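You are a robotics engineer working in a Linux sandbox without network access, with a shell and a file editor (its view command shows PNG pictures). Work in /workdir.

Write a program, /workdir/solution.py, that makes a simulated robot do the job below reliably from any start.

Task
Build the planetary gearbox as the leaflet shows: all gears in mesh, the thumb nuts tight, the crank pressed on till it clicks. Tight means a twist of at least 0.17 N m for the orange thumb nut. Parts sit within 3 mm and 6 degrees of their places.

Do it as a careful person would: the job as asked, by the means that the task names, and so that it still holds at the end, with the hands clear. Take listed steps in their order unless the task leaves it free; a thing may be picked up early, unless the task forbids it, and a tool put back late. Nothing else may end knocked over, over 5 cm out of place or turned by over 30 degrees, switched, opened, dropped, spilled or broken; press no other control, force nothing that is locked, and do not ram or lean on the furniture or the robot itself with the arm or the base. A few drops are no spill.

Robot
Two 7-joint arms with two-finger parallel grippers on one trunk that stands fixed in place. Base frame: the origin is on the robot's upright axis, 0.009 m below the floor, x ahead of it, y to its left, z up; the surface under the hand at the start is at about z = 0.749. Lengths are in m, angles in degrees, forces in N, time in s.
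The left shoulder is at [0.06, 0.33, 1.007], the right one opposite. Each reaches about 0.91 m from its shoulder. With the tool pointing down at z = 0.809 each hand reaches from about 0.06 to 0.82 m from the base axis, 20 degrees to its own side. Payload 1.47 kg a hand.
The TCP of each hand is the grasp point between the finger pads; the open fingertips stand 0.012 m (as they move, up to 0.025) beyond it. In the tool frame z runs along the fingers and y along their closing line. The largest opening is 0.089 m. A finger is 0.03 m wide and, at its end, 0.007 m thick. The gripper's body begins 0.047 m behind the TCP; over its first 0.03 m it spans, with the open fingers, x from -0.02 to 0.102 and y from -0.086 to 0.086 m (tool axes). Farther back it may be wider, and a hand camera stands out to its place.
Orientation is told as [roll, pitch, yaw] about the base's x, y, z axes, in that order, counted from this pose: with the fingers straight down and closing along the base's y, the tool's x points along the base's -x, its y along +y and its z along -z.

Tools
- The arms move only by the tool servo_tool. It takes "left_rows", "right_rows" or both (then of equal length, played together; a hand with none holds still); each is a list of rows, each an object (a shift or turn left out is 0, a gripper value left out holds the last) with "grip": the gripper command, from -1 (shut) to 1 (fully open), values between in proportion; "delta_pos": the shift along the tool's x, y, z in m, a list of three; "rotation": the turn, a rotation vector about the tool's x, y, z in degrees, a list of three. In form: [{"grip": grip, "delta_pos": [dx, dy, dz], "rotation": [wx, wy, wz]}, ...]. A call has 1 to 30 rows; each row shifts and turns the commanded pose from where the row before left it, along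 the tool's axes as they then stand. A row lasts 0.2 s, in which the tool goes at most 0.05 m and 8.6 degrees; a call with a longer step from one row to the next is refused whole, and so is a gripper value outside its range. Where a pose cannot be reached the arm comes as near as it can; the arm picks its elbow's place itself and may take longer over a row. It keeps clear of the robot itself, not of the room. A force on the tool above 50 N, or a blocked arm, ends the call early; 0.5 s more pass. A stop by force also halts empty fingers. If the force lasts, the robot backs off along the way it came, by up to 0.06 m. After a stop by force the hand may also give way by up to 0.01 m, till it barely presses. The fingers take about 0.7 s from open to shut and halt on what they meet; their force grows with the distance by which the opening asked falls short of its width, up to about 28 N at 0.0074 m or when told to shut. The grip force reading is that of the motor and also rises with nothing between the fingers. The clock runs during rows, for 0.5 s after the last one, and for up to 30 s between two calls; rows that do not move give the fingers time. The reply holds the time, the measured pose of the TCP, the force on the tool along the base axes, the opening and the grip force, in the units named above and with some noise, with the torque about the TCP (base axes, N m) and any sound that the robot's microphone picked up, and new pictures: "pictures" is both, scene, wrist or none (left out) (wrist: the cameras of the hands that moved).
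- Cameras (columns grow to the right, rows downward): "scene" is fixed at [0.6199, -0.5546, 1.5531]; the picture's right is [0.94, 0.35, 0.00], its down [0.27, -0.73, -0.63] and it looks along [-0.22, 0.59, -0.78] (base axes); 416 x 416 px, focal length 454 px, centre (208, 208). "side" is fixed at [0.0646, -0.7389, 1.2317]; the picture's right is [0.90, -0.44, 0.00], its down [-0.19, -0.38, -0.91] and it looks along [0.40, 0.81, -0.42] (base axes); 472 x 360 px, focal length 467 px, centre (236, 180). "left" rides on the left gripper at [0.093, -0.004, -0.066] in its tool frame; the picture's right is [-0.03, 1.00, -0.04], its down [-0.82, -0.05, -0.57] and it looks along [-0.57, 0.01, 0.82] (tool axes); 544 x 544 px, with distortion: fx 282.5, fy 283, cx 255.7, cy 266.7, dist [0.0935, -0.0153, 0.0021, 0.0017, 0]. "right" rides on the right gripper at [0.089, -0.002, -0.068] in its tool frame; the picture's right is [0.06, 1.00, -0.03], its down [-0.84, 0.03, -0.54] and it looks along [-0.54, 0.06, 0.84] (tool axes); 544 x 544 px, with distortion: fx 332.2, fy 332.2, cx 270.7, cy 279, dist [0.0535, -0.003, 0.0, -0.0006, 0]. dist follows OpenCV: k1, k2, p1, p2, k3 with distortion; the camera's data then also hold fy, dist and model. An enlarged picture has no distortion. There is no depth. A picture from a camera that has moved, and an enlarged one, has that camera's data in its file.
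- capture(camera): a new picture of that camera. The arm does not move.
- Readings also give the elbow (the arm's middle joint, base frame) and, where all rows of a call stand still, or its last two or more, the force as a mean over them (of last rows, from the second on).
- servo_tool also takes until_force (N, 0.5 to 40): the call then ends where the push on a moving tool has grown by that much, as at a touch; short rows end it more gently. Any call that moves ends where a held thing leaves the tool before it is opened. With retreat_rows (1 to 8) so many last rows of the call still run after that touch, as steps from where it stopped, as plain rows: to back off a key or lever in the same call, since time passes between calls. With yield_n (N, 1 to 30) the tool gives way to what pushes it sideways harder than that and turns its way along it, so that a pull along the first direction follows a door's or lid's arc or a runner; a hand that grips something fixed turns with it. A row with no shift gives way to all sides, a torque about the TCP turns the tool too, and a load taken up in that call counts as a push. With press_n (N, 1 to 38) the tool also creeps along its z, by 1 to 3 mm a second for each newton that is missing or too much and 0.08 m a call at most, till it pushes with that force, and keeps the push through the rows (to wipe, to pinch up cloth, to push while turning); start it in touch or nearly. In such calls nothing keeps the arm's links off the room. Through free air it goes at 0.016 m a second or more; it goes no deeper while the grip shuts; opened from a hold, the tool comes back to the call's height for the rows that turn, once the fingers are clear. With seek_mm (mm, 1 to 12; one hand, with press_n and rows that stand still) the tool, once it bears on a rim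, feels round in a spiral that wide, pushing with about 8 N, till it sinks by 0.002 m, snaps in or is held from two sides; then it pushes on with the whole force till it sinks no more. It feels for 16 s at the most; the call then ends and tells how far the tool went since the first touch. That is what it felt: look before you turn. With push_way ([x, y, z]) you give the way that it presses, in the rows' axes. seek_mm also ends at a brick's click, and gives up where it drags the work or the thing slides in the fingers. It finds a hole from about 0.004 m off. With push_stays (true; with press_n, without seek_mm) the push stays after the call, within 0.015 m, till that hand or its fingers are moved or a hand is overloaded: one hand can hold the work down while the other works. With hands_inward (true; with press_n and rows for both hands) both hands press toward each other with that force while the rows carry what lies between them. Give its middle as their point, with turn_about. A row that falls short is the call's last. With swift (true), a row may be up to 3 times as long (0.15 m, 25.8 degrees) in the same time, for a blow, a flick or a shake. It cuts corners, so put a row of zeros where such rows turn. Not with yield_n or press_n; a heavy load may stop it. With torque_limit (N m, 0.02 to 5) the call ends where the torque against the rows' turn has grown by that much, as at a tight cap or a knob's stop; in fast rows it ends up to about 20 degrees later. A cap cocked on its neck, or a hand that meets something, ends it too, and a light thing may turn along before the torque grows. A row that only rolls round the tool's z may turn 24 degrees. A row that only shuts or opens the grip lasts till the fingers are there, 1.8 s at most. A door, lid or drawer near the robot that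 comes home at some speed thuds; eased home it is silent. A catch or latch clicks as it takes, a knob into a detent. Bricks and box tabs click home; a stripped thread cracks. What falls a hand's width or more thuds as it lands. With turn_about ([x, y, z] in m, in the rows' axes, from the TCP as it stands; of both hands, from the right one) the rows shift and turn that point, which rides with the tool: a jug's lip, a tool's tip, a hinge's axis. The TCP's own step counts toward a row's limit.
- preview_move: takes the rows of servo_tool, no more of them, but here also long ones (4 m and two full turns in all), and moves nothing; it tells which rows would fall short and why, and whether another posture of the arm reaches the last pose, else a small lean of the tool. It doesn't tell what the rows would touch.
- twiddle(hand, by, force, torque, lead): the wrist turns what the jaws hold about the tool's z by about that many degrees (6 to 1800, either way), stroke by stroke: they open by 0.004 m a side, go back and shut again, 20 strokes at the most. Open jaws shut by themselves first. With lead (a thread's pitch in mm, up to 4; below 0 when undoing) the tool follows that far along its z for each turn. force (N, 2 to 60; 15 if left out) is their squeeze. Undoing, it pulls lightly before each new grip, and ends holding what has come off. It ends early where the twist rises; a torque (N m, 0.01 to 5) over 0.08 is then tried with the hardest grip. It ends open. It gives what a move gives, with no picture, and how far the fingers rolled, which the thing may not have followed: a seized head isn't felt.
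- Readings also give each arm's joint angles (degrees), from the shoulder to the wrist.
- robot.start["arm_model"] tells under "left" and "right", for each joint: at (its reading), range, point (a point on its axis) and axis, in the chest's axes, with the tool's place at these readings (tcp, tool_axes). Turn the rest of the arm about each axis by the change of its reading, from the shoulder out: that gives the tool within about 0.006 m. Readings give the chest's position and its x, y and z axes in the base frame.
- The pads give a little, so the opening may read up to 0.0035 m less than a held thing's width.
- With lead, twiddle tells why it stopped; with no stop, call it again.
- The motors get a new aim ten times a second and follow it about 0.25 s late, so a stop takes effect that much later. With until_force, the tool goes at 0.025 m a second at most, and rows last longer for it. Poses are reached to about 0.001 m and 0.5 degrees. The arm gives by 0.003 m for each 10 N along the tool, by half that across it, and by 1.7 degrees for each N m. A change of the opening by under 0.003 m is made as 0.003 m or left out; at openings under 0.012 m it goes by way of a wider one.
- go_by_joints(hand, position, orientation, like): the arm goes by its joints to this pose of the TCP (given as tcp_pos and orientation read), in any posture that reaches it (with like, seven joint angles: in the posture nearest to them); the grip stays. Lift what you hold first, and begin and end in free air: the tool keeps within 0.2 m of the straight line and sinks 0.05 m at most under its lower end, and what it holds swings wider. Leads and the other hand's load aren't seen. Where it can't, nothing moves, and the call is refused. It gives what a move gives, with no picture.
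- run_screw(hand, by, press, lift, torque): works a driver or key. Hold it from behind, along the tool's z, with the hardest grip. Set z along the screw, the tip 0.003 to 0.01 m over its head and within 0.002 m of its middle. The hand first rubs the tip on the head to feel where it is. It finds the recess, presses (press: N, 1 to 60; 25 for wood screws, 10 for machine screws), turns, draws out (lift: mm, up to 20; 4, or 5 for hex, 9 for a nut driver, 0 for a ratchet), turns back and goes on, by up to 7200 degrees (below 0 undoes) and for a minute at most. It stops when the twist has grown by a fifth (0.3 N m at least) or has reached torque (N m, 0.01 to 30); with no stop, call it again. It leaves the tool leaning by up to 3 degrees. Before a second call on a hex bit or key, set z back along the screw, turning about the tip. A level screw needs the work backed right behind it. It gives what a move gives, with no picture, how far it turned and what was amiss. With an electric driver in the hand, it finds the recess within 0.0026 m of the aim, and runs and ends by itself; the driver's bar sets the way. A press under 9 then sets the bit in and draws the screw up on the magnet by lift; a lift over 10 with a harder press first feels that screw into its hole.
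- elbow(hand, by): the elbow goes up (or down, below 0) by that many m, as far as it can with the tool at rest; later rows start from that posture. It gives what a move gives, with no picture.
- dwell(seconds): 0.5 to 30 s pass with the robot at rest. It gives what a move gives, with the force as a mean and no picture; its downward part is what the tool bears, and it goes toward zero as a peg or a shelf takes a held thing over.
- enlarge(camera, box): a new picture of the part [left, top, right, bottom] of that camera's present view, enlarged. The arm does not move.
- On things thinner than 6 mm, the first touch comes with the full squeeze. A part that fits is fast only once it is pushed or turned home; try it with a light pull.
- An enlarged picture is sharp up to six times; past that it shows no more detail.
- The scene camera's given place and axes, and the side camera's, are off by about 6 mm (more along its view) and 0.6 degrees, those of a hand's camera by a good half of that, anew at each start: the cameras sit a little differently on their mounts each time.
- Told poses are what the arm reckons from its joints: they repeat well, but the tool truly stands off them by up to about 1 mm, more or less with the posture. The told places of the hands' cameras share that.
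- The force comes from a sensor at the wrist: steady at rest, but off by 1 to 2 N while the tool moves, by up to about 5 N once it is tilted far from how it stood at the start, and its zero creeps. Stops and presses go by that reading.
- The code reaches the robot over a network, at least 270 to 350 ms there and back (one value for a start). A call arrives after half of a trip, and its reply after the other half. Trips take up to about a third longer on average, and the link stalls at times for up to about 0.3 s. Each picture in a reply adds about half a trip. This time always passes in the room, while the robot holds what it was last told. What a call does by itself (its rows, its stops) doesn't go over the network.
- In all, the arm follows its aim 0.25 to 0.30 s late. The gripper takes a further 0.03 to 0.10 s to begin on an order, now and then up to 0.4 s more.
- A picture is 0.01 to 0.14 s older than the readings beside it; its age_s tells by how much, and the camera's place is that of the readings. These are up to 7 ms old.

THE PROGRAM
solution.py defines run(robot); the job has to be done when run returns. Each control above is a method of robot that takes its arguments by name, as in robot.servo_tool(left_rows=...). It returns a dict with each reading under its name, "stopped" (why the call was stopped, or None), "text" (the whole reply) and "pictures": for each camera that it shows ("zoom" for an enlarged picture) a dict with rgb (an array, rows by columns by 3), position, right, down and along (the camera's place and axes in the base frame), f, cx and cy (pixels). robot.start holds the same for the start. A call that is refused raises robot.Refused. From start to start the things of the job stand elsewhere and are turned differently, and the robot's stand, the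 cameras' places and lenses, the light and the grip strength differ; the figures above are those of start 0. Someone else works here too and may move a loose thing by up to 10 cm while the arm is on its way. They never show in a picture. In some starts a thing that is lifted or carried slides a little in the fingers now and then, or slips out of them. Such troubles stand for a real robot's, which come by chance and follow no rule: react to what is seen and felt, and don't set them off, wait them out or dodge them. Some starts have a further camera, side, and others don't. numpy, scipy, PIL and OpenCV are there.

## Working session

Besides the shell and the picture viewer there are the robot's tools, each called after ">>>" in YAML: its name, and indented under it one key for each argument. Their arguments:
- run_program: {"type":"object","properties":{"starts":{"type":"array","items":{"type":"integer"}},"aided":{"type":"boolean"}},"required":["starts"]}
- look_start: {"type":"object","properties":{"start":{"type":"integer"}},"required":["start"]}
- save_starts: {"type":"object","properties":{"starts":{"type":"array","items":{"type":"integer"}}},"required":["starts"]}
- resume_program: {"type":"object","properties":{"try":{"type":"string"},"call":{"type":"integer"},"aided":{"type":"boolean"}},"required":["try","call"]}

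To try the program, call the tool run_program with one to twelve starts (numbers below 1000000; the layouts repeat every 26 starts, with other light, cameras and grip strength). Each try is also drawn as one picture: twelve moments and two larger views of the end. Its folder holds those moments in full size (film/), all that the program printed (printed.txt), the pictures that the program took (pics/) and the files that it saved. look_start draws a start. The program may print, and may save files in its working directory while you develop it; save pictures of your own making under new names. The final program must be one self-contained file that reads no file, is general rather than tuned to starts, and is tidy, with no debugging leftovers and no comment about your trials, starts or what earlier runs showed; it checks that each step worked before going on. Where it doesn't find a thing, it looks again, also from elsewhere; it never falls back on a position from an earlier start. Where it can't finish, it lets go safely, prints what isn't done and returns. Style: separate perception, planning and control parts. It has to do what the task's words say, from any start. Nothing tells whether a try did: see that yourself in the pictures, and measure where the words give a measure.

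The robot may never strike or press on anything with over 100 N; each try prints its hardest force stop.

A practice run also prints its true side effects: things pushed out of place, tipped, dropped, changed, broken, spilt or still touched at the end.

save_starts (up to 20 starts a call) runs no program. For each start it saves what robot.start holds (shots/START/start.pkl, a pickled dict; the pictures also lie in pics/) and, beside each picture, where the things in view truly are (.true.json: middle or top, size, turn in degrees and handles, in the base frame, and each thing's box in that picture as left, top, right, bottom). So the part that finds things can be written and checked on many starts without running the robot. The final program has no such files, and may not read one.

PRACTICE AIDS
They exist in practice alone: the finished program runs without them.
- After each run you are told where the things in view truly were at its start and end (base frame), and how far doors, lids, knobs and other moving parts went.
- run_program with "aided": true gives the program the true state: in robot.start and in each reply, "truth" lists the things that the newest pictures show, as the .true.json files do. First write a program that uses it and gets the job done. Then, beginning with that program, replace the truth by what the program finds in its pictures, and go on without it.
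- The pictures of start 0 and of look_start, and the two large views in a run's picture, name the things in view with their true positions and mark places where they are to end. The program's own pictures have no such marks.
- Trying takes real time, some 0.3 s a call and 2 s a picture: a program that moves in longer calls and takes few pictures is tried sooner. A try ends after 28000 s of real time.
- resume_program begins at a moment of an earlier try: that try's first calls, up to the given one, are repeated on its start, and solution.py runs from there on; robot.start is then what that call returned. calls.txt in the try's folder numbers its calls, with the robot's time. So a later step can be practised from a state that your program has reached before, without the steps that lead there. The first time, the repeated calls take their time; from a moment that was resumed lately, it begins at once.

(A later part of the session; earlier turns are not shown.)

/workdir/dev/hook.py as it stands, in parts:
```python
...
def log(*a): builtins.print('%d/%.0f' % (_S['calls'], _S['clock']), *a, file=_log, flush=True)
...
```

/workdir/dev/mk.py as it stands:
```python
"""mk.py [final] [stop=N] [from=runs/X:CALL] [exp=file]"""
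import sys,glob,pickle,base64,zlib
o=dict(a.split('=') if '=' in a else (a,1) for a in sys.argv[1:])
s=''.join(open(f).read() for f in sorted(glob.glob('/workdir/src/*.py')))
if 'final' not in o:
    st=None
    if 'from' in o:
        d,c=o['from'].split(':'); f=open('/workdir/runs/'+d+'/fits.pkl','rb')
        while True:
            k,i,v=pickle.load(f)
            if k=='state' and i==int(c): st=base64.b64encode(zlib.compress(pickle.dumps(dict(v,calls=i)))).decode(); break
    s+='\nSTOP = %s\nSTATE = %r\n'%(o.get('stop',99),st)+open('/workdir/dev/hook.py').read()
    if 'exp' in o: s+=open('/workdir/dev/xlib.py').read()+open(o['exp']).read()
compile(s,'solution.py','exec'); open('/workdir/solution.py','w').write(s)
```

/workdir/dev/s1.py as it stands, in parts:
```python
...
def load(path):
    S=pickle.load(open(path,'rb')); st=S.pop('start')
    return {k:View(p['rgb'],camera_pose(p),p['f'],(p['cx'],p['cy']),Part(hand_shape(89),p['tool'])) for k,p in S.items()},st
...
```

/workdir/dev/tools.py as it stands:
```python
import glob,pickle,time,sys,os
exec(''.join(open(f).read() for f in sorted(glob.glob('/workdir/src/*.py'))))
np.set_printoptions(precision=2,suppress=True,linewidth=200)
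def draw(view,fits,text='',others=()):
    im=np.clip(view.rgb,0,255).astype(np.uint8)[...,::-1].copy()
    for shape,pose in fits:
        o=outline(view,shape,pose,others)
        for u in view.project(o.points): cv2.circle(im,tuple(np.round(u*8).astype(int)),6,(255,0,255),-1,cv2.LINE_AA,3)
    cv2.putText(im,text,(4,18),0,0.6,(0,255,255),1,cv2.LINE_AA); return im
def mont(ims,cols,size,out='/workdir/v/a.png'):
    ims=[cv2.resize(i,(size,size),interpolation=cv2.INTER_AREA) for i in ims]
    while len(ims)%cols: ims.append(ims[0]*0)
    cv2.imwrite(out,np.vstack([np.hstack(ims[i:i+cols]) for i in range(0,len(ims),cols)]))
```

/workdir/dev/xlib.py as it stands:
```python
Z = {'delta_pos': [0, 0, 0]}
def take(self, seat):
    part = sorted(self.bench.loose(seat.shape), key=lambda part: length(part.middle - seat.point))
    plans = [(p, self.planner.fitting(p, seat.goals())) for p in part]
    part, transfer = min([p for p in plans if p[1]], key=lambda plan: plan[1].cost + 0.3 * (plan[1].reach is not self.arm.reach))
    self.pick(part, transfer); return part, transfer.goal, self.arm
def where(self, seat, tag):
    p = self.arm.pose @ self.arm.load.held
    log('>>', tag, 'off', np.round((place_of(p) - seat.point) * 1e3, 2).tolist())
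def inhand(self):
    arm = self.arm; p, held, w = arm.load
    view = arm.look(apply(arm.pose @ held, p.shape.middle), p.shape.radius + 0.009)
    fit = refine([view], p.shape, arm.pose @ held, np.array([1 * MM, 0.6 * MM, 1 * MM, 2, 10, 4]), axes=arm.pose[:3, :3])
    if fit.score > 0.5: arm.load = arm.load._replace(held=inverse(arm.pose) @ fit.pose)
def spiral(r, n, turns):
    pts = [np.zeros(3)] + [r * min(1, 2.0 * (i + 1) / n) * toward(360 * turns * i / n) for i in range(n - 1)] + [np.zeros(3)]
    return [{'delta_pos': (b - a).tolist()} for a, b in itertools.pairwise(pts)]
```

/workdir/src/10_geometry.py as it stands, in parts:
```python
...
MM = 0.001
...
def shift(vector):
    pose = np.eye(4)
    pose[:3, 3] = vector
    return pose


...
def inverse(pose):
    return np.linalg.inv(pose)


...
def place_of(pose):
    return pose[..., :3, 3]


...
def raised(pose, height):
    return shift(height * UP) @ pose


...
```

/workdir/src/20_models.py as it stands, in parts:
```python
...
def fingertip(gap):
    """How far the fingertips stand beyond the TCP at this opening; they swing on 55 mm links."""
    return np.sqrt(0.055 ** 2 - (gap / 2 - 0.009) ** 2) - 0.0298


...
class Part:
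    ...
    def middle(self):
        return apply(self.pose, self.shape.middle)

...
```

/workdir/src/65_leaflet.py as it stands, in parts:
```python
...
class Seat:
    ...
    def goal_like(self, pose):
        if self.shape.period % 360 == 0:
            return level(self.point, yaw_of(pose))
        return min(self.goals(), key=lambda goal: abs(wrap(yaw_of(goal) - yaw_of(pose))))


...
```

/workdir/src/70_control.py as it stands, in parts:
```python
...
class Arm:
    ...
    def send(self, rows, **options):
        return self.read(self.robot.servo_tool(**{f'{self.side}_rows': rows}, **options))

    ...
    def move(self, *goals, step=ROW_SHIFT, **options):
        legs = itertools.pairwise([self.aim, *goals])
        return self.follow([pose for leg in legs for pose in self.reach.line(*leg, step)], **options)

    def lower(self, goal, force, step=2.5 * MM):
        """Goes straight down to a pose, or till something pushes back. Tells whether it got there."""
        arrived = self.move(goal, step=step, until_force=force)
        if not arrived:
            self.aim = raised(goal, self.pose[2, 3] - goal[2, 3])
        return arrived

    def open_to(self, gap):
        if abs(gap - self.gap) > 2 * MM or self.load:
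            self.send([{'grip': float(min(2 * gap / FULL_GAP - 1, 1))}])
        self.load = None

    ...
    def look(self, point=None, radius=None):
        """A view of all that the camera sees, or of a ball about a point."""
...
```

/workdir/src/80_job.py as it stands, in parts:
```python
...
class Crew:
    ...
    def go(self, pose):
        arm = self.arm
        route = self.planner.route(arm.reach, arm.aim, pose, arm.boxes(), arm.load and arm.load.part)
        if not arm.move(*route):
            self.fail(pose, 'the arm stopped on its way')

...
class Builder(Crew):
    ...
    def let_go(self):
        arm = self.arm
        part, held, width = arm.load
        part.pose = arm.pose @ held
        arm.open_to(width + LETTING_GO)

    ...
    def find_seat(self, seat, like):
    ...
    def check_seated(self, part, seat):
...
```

View /workdir/v/a.png

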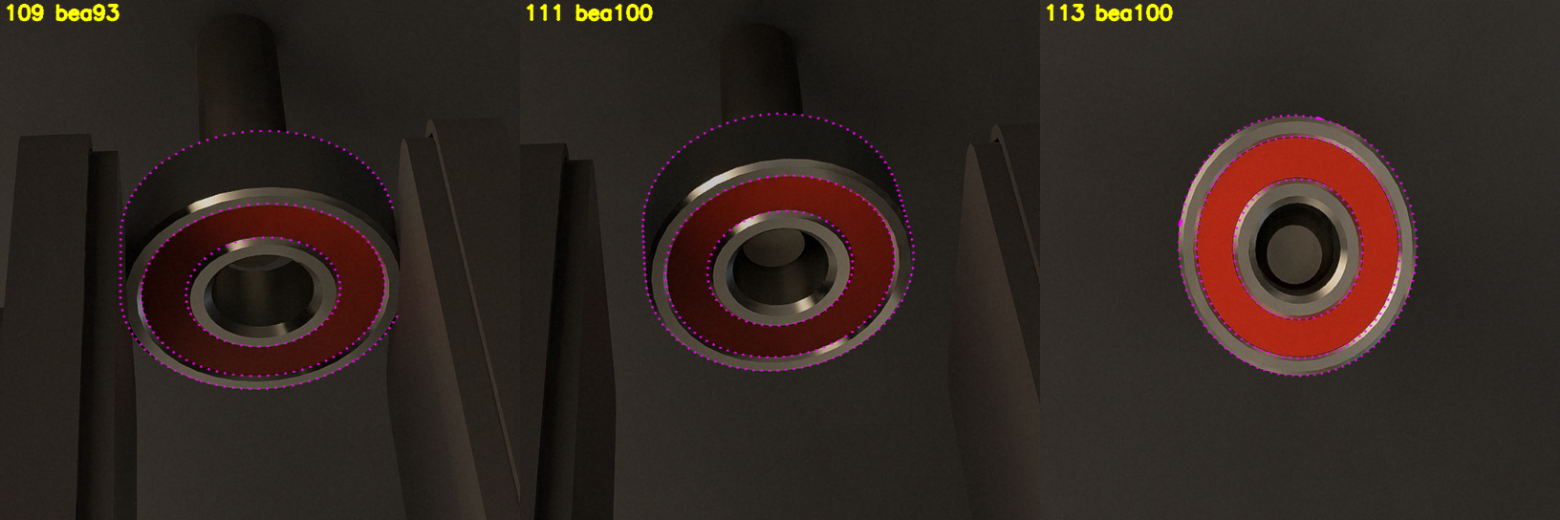

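View /workdir/v/leaf.png

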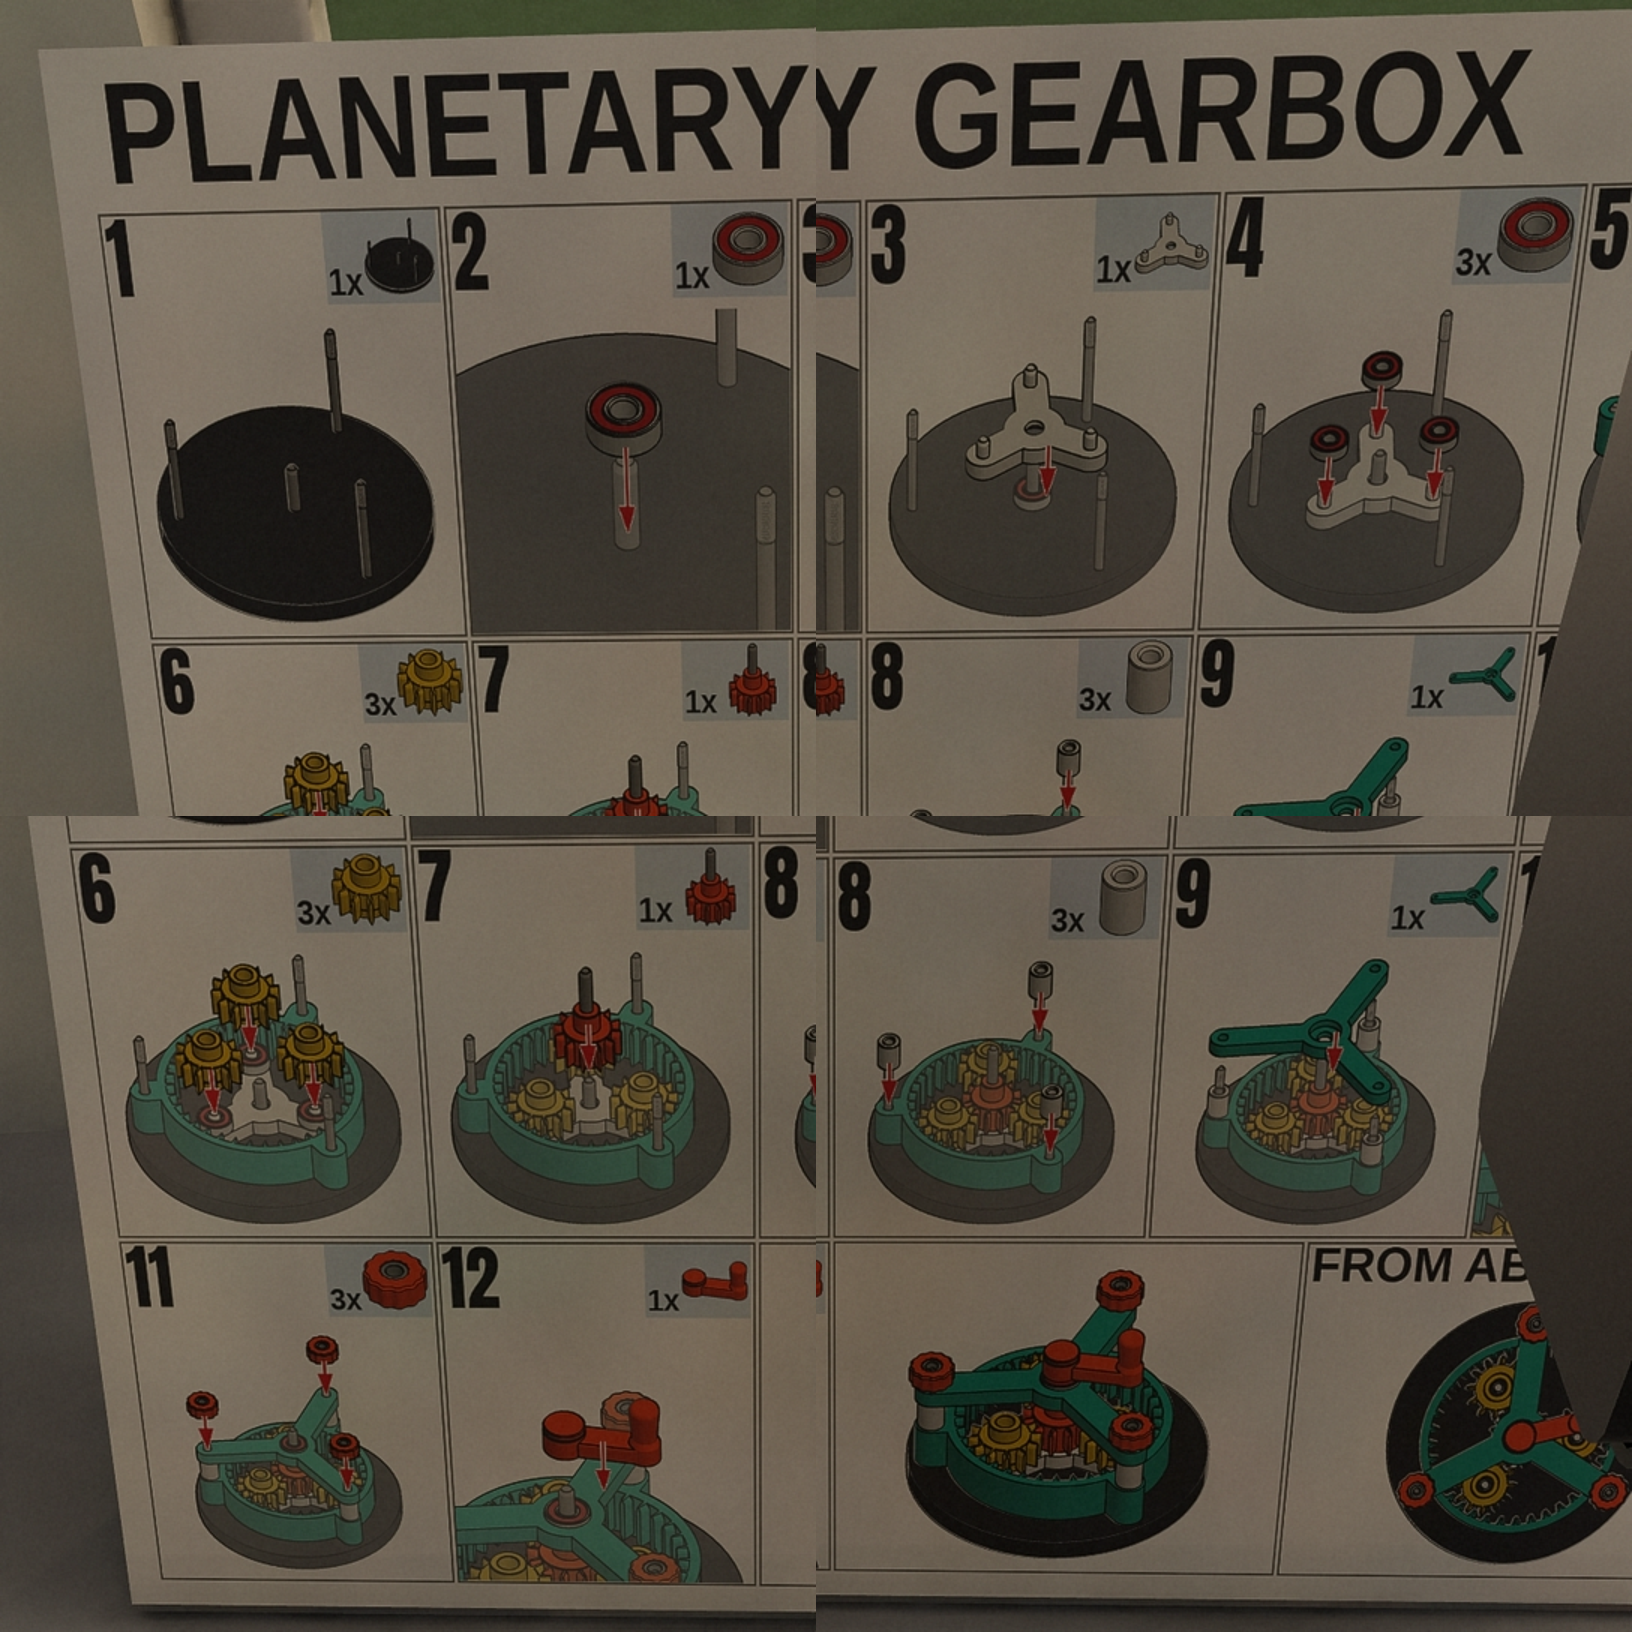

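```bash
cd /workdir; cat > dev/x2.py <<'E'
def experiment(self, seat):
    part, goal, arm = take(self, seat)
    self.find_seat(seat, goal @ inverse(arm.load.held)); inhand(self)
    tool = seat.goal_like(goal) @ inverse(arm.load.held)
    self.go(raised(tool, 0.06)); arm.lower(raised(tool, 0.031), 5, step=5 * MM)
    ok = arm.lower(raised(tool, 0.02), 1, step=0.5 * MM); where(self, seat, 'touch'); inhand(self); where(self, seat, 'touch')
    self.let_go()
    arm.move(raised(arm.aim, 0.012), step=5 * MM); arm.open_to(12.2 * MM)
    arm.lower(raised(arm.aim, -0.035), 2, step=1 * MM)
    for f in (3, 6, 10, 15, 20, 26, 32, 38):
        h = arm.pose[2, 3] - fingertip(arm.gap) - 7 * MM - self.bench.table
        log('bottom at %.1f' % (h * 1e3))
        if h < 15 * MM: break
        arm.send([Z] * 10, press_n=f); arm.aim = raised(arm.aim, arm.pose[2, 3] - arm.aim[2, 3])
    part.pose = raised(part.pose, self.bench.table + h - part.pose[2, 3])
    arm.look(part.middle, 0.03)
    arm.move(raised(arm.aim, 0.04), step=5 * MM)
    self.check_seated(part, seat)
    raise SystemExit
E
python3 dev/mk.py from=013_start0:94 exp=dev/x2.py
```

```text
(no output)
```

>>> resume_program:
  try: "013_start0"
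  call: 94

```text
start 0: the program ran to its end; ended at 212 s after 32 calls; force stops 0; side effects: none; picture: runs/017_start0/film.png
truly, at the start (base frame, m): gearbox base middle [0.431, 0.039, 0.787], turned -78.0 degrees; red bearing middle [0.481, -0.103, 0.753], turned 104.0 degrees; red bearing middle [0.359, -0.085, 0.753], turned 155.0 degrees; red bearing middle [0.281, 0.07, 0.753], turned 145.0 degrees; red bearing middle [0.327, 0.186, 0.753], turned -36.0 degrees; red bearing middle [0.261, 0.213, 0.753], turned 35.0 degrees; planet carrier middle [0.552, 0.223, 0.758], turned -50.0 degrees; ring gear middle [0.371, 0.31, 0.761], turned -157.0 degrees; planet gear middle [0.557, 0.023, 0.762], turned 29.0 degrees; planet gear middle [0.593, 0.384, 0.762], turned -69.0 degrees; planet gear middle [0.446, 0.21, 0.762], turned 35.0 degrees; sun gear middle [0.339, -0.303, 0.777], turned 14.0 degrees; three-armed bridge middle [0.473, -0.217, 0.754], turned -99.0 degrees; white spacer middle [0.518, 0.326, 0.758], turned 168.0 degrees; white spacer middle [0.631, -0.175, 0.758], turned -167.0 degrees; white spacer middle [0.324, -0.042, 0.758], turned 93.0 degrees
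truly, at the end (base frame, m): gearbox base middle [0.434, 0.037, 0.787], turned -78.0 degrees; red bearing middle [0.481, -0.103, 0.753], turned 104.0 degrees; red bearing middle [0.359, -0.085, 0.753], turned 155.0 degrees; red bearing middle [0.434, 0.037, 0.783], turned 148.0 degrees; red bearing middle [0.327, 0.186, 0.753], turned -36.0 degrees; red bearing middle [0.261, 0.213, 0.753], turned 35.0 degrees; planet carrier middle [0.552, 0.223, 0.758], turned -50.0 degrees; ring gear middle [0.371, 0.31, 0.761], turned -157.0 degrees; planet gear middle [0.557, 0.023, 0.762], turned 29.0 degrees; planet gear middle [0.593, 0.384, 0.762], turned -69.0 degrees; planet gear middle [0.446, 0.21, 0.762], turned 35.0 degrees; sun gear middle [0.339, -0.303, 0.777], turned 14.0 degrees; three-armed bridge middle [0.473, -0.217, 0.754], turned -99.0 degrees; white spacer middle [0.518, 0.326, 0.758], turned 168.0 degrees; white spacer middle [0.631, -0.175, 0.758], turned -167.0 degrees; white spacer middle [0.324, -0.042, 0.758], turned 93.0 degrees
```

```bash
cd /workdir; sed -n 13,60p runs/017_start0/log.txt | cut -c1-200;  python3 dev/show.py 017_start0 110-140
```

```text
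104/166   fit [104] gearbox base (430.8 38.4 0.7 y12.1 t0.0) d [-0.  -0.3 -0. ] dy-0.0 s0.95
105/166   fit [105] bearing (421.9 25.3 132.2 y12.7 t0.4) d [-0.4 -0.1  0.5] dy0.0 s0.93
106/169      servo l 2  [431.6  39.  100.7] [-0.1  0.2 71.5] F [ 0.  -0.1  0.1] T-0.01 gap21.8
107/171      servo l 6 {'until_force': 5} [431.6  38.8  71.7] [-0.1  0.1 71.5] F [ 0.2 -0.1  0. ] T0.01 gap21.8
108/175      servo l 23 {'until_force': 1} [431.4  38.9  65.2] [-0.1  0.1 71.5] F [ 0.1 -0.1  0.3] T0.00 gap21.8 stopped in row 16 (left hand): TOUCH
108/175 >> touch off [0.1, 0.01, 25.08]
109/175   fit [109] bearing (431.0 38.7 38.1 y14.3 t0.2) d [ 0.   0.1 -0.1] dy-0.0 s0.93
109/175 >> touch off [0.17, 0.28, 25.14]
109/175 LET_GO
110/177      servo l 1  [431.4  38.9  65.2] [-0.1  0.1 71.5] F [-0.1  0.1  0.2] T0.00 gap28.8
111/178      servo l 3  [431.   39.2  77. ] [-0.1  0.1 71.5] F [ 0.   0.  -0.3] T-0.01 gap28.8
112/180      servo l 1  [430.9  39.2  76.9] [-0.1  0.1 71.5] F [-0.1  0.1 -0.4] T-0.01 gap11.5
113/182      servo l 30 {'until_force': 2} [431.   38.9  70.2] [-0.1  0.1 71.5] F [ 0.1 -0.1  0.3] T0.00 gap11.5 stopped in row 9 (left hand): TOUCH
113/182 bottom at 38.1
114/185      servo l 10 {'press_n': 3} [431.1  38.9  70.1] [-0.1  0.2 71.5] F [-0.8  0.6  2.7] T-0.01 gap11.5
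114/185 bottom at 38.0
115/188      servo l 10 {'press_n': 6} [431.3  38.8  70. ] [ 0.   0.2 71.5] F [-2.5  2.   7.1] T0.01 gap11.5
115/188 bottom at 37.9
116/191      servo l 10 {'press_n': 10} [431.5  38.7  69.9] [ 0.   0.2 71.5] F [-4.3  3.5 11.8] T0.00 gap12.2
116/191 bottom at 37.8
117/194      servo l 10 {'press_n': 15} [431.6  38.8  69.4] [ 0.   0.1 71.6] F [-3.9  4.7 13.7] T0.00 gap12.5
117/194 bottom at 37.3
118/197      servo l 10 {'press_n': 20} [432.5  38.7  66.3] [-0.1  0.3 71.5] F [-5.9  5.1 20.9] T-0.01 gap13.1
118/197 bottom at 34.1
119/200      servo l 10 {'press_n': 26} [433.9  37.8  62.9] [-0.3  0.3 71.7] F [-4.9  5.9 23.7] T-0.03 gap12.5
119/200 bottom at 30.8
120/203      servo l 10 {'press_n': 32} [434.2  37.6  62.6] [ 0.1  0.3 71.8] F [-7.4  8.1 32.4] T-0.03 gap12.8
120/203 bottom at 30.4
121/206      servo l 10 {'press_n': 38} [434.2  37.6  62.6] [ 0.1  0.3 71.8] F [-8.9  9.4 37. ] T-0.04 gap12.8
123/208      servo l 8  [434.2  36.8  63. ] [-0.2  0.5 71.8] F [ 0.1 -0.2 -0.1] T0.00 gap12.2 stopped in row 2 (left hand): the held thing left the tool; the commanded pose is now the measured one
123/208 CHECK_SEATED bearing(431.0 38.7 30.4 y14.3 t0.2) seat:bearing[430.8  38.4  13. ]
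125/211      servo l 3  [446.2  96.3 133.8] [ 0.1  0.  71.8] F [ 0.  -0.1 -0.1] T-0.01 gap12.2
126/211   fit [124, 126] bearing (433.2 37.2 31.3 y25.9 t0.3) d [ 0.4 -0.4  0.8] dy-0.0 s0.96
126/211 END wall 74
```

View /workdir/v/a.png

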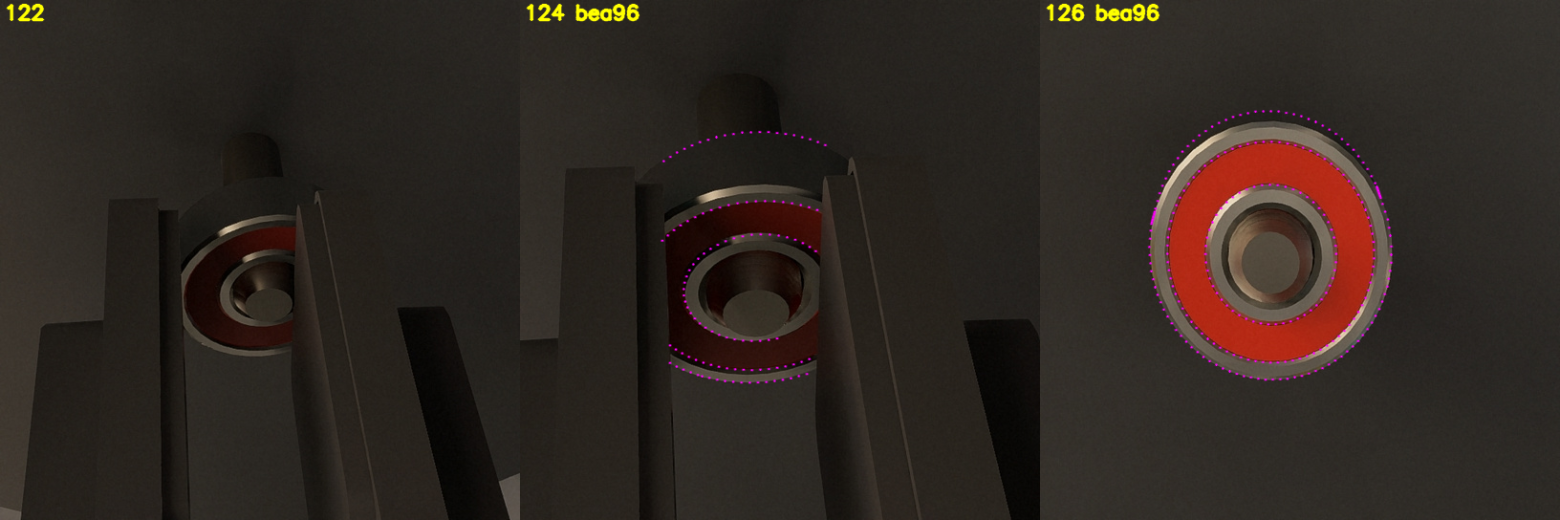

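```bash
cd /workdir; cat > dev/x2.py <<'E'
def experiment(self, seat):
    part, goal, arm = take(self, seat)
    self.find_seat(seat, goal @ inverse(arm.load.held)); inhand(self)
    tool = seat.goal_like(goal) @ inverse(arm.load.held)
    self.go(raised(tool, 0.06)); arm.lower(raised(tool, 0.031), 5, step=5 * MM)
    ok = arm.lower(raised(tool, 0.02), 1, step=0.5 * MM); where(self, seat, 'touch'); inhand(self); where(self, seat, 'touch')
    self.let_go()
    arm.move(raised(arm.aim, 0.012), step=5 * MM); arm.open_to(14.5 * MM)
    arm.lower(raised(arm.aim, -0.035), 2, step=1 * MM); a0 = arm.aim
    for i in range(30):
        h = arm.pose[2, 3] - fingertip(arm.gap) - 7 * MM - self.bench.table
        log('bottom at %.1f' % (h * 1e3), 'aim-pose', (place_of(arm.aim) - place_of(arm.pose)) * 1e3, 'xy', (place_of(arm.pose) - place_of(a0))[:2] * 1e3, 'F', arm.force, 'gap%.1f' % (arm.gap * 1e3))
        if i % 5 == 4: arm.look(np.r_[part.middle[:2], self.bench.table + h], 0.025)
        if arm.force[2] > 40: break
        d = np.r_[arm.force[:2] * 0.2 * MM, -1.5 * MM]
        arm.send([{'delta_pos': (d @ arm.aim[:3, :3]).tolist()}]); arm.aim = shift(d) @ arm.aim
    part.pose = raised(part.pose, self.bench.table + h - part.pose[2, 3])
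    arm.move(raised(arm.aim, 0.05), step=5 * MM)
    self.check_seated(part, seat)
    raise SystemExit
E
python3 dev/mk.py from=013_start0:94 exp=dev/x2.py
```

```text
(no output)
```

>>> resume_program:
  try: "013_start0"
  call: 94

```text
start 0: the program ran to its end; ended at 228 s after 59 calls; force stops 0; side effects: none; picture: runs/018_start0/film.png
truly, at the start (base frame, m): gearbox base middle [0.431, 0.039, 0.787], turned -78.0 degrees; red bearing middle [0.481, -0.103, 0.753], turned 104.0 degrees; red bearing middle [0.359, -0.085, 0.753], turned 155.0 degrees; red bearing middle [0.281, 0.07, 0.753], turned 145.0 degrees; red bearing middle [0.327, 0.186, 0.753], turned -36.0 degrees; red bearing middle [0.261, 0.213, 0.753], turned 35.0 degrees; planet carrier middle [0.552, 0.223, 0.758], turned -50.0 degrees; ring gear middle [0.371, 0.31, 0.761], turned -157.0 degrees; planet gear middle [0.557, 0.023, 0.762], turned 29.0 degrees; planet gear middle [0.593, 0.384, 0.762], turned -69.0 degrees; planet gear middle [0.446, 0.21, 0.762], turned 35.0 degrees; sun gear middle [0.339, -0.303, 0.777], turned 14.0 degrees; three-armed bridge middle [0.473, -0.217, 0.754], turned -99.0 degrees; white spacer middle [0.518, 0.326, 0.758], turned 168.0 degrees; white spacer middle [0.631, -0.175, 0.758], turned -167.0 degrees; white spacer middle [0.324, -0.042, 0.758], turned 93.0 degrees
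truly, at the end (base frame, m): gearbox base middle [0.431, 0.039, 0.787], turned -78.0 degrees; red bearing middle [0.481, -0.103, 0.753], turned 104.0 degrees; red bearing middle [0.359, -0.085, 0.753], turned 155.0 degrees; red bearing middle [0.431, 0.039, 0.767], turned 148.0 degrees; red bearing middle [0.327, 0.186, 0.753], turned -36.0 degrees; red bearing middle [0.261, 0.213, 0.753], turned 35.0 degrees; planet carrier middle [0.552, 0.223, 0.758], turned -50.0 degrees; ring gear middle [0.371, 0.31, 0.761], turned -157.0 degrees; planet gear middle [0.557, 0.023, 0.762], turned 29.0 degrees; planet gear middle [0.593, 0.384, 0.762], turned -69.0 degrees; planet gear middle [0.446, 0.21, 0.762], turned 35.0 degrees; sun gear middle [0.339, -0.303, 0.777], turned 14.0 degrees; three-armed bridge middle [0.473, -0.217, 0.754], turned -99.0 degrees; white spacer middle [0.518, 0.326, 0.758], turned 168.0 degrees; white spacer middle [0.631, -0.175, 0.758], turned -167.0 degrees; white spacer middle [0.324, -0.042, 0.758], turned 93.0 degrees
```

```bash
cd /workdir; grep "bottom\|stopped" runs/018_start0/log.txt | cut -c1-200; tail -4 runs/018_start0/log.txt;  python3 dev/show.py 018_start0 110-170
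```

```text
108/175      servo l 22 {'until_force': 1} [431.1  38.   65.7] [ 0.1  0.3 71. ] F [0.3 0.6 0.4] T0.00 gap21.8 stopped in row 14 (left hand): TOUCH
113/182      servo l 30 {'until_force': 2} [431.1  38.2  70. ] [ 0.1  0.2 71. ] F [0.  0.1 0.3] T0.00 gap14.7 stopped in row 10 (left hand): TOUCH
113/182 bottom at 37.8 aim-pose [ 0.1 -0.   0. ] xy [-0.1  0. ] F [0.  0.1 0.3] gap14.7
114/183 bottom at 37.7 aim-pose [-0.   0.1 -1.4] xy [ 0.  -0.1] F [-0.4  0.5  2.4] gap14.7
115/184 bottom at 37.6 aim-pose [-0.1  0.2 -2.8] xy [ 0.  -0.1] F [-2.1  1.9  7.1] gap14.7
116/186 bottom at 37.5 aim-pose [-0.4  0.5 -4.2] xy [-0.1  0. ] F [-0.5  1.3  8. ] gap14.7
117/187 bottom at 37.3 aim-pose [-0.7  0.6 -5.5] xy [0.1 0.1] F [-1.5  2.2 11.7] gap14.7
119/188 bottom at 35.9 aim-pose [-1.2  1.  -5.6] xy [0.3 0.2] F [-1.8  2.3 11.8] gap15.4
120/189 bottom at 35.7 aim-pose [-1.7  1.3 -6.9] xy [0.4 0.3] F [-2.2  1.5 13.8] gap15.4
121/191 bottom at 35.7 aim-pose [-2.   1.5 -8.4] xy [0.3 0.4] F [-1.7  2.4 15.6] gap15.4
122/192 bottom at 34.4 aim-pose [-2.1  2.  -8.6] xy [0.  0.4] F [-1.5  1.3 16.6] gap15.4
123/193 bottom at 34.3 aim-pose [ -2.6   2.2 -10. ] xy [0.2 0.5] F [-2.1  2.  19. ] gap15.4
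125/195 bottom at 32.3 aim-pose [-3.6  2.3 -9.5] xy [0.8 0.8] F [-0.1  2.  17.9] gap15.4
126/196 bottom at 31.9 aim-pose [ -3.9   2.8 -10.6] xy [1.1 0.7] F [ 0.3  1.1 18.8] gap15.4
127/197 bottom at 30.2 aim-pose [ -4.1   3.  -10.4] xy [1.3 0.7] F [ 0.4  0.5 18.5] gap15.4
128/198 bottom at 29.2 aim-pose [ -4.1   3.1 -10.9] xy [1.4 0.7] F [ 0.4 -0.5 18.5] gap15.4
129/200 bottom at 27.7 aim-pose [ -3.8   3.  -10.9] xy [1.2 0.7] F [ 0.6  0.5 18.3] gap15.4
131/201 bottom at 26.2 aim-pose [ -4.1   3.2 -10.9] xy [1.6 0.6] F [ 0.2  0.6 18.6] gap15.4
132/202 bottom at 24.7 aim-pose [ -4.2   3.5 -10.9] xy [1.8 0.4] F [ 0.4  0.2 18.5] gap15.4
133/204 bottom at 23.5 aim-pose [ -4.3   3.5 -11.2] xy [1.9 0.5] F [ 0.3  0.2 18.7] gap15.4
134/205 bottom at 21.6 aim-pose [ -3.9   3.6 -10.8] xy [1.6 0.4] F [ 0.3 -0.1 18.6] gap15.4
135/206 bottom at 20.3 aim-pose [ -4.    3.5 -11. ] xy [1.8 0.5] F [ 0.3 -0.1 18.7] gap15.4
137/208 bottom at 18.4 aim-pose [ -4.    3.4 -10.6] xy [1.8 0.6] F [ 0.4  0.7 18.5] gap15.4
138/209 bottom at 17.1 aim-pose [ -3.9   3.7 -10.8] xy [1.8 0.4] F [ 0.4 -0.2 18.7] gap15.4
139/210 bottom at 16.3 aim-pose [ -3.5   3.5 -11.5] xy [1.5 0.6] F [ 0.4 -0.2 18.7] gap15.4
140/211 bottom at 14.3 aim-pose [ -3.6   3.5 -11. ] xy [1.7 0.5] F [ 0.3 -0.4 18.8] gap15.4
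141/212 bottom at 14.1 aim-pose [ -3.6   3.4 -12.3] xy [1.7 0.5] F [-0.2  0.  20.5] gap15.4
143/214 bottom at 13.5 aim-pose [ -3.3   3.4 -13.2] xy [1.4 0.5] F [-4.   0.9 26.1] gap16.3
144/217      servo l 1  [432.2  39.6  46.3] [ 0.   0.9 71.2] F [-0.6  0.6  2. ] T-0.01 gap14.4 stopped in row 1 (left hand): the held thing left the tool; the commanded pose is now the measured one
144/217 bottom at 14.1 aim-pose [ -3.7   2.7 -15.3] xy [1.  1.4] F [-0.6  0.6  2. ] gap14.4
145/218 bottom at 14.0 aim-pose [ -3.9   3.2 -16.7] xy [1.1 1. ] F [-0.9  1.3  4.6] gap14.7
146/219 bottom at 13.9 aim-pose [ -4.2   3.5 -18.1] xy [1.2 1. ] F [-1.9  2.2  7.2] gap14.7
147/220 bottom at 13.8 aim-pose [ -4.6   3.8 -19.5] xy [1.2 1.1] F [-2.8  1.8 10.9] gap14.7
150/225 CHECK_SEATED bearing(430.9 38.5 13.8 y14.1 t0.5) seat:bearing[430.8  38.4  13. ]
152/227      servo l 3  [449.4  94.9 128.8] [-0.1  0.8 71. ] F [ 0.  -0.1  0.1] T0.00 gap14.4
153/227   fit [151, 153] bearing (431.0 38.1 14.9 y30.9 t0.1) d [-0.2 -0.2  1.1] dy-0.0 s0.95
153/227 END wall 95
```

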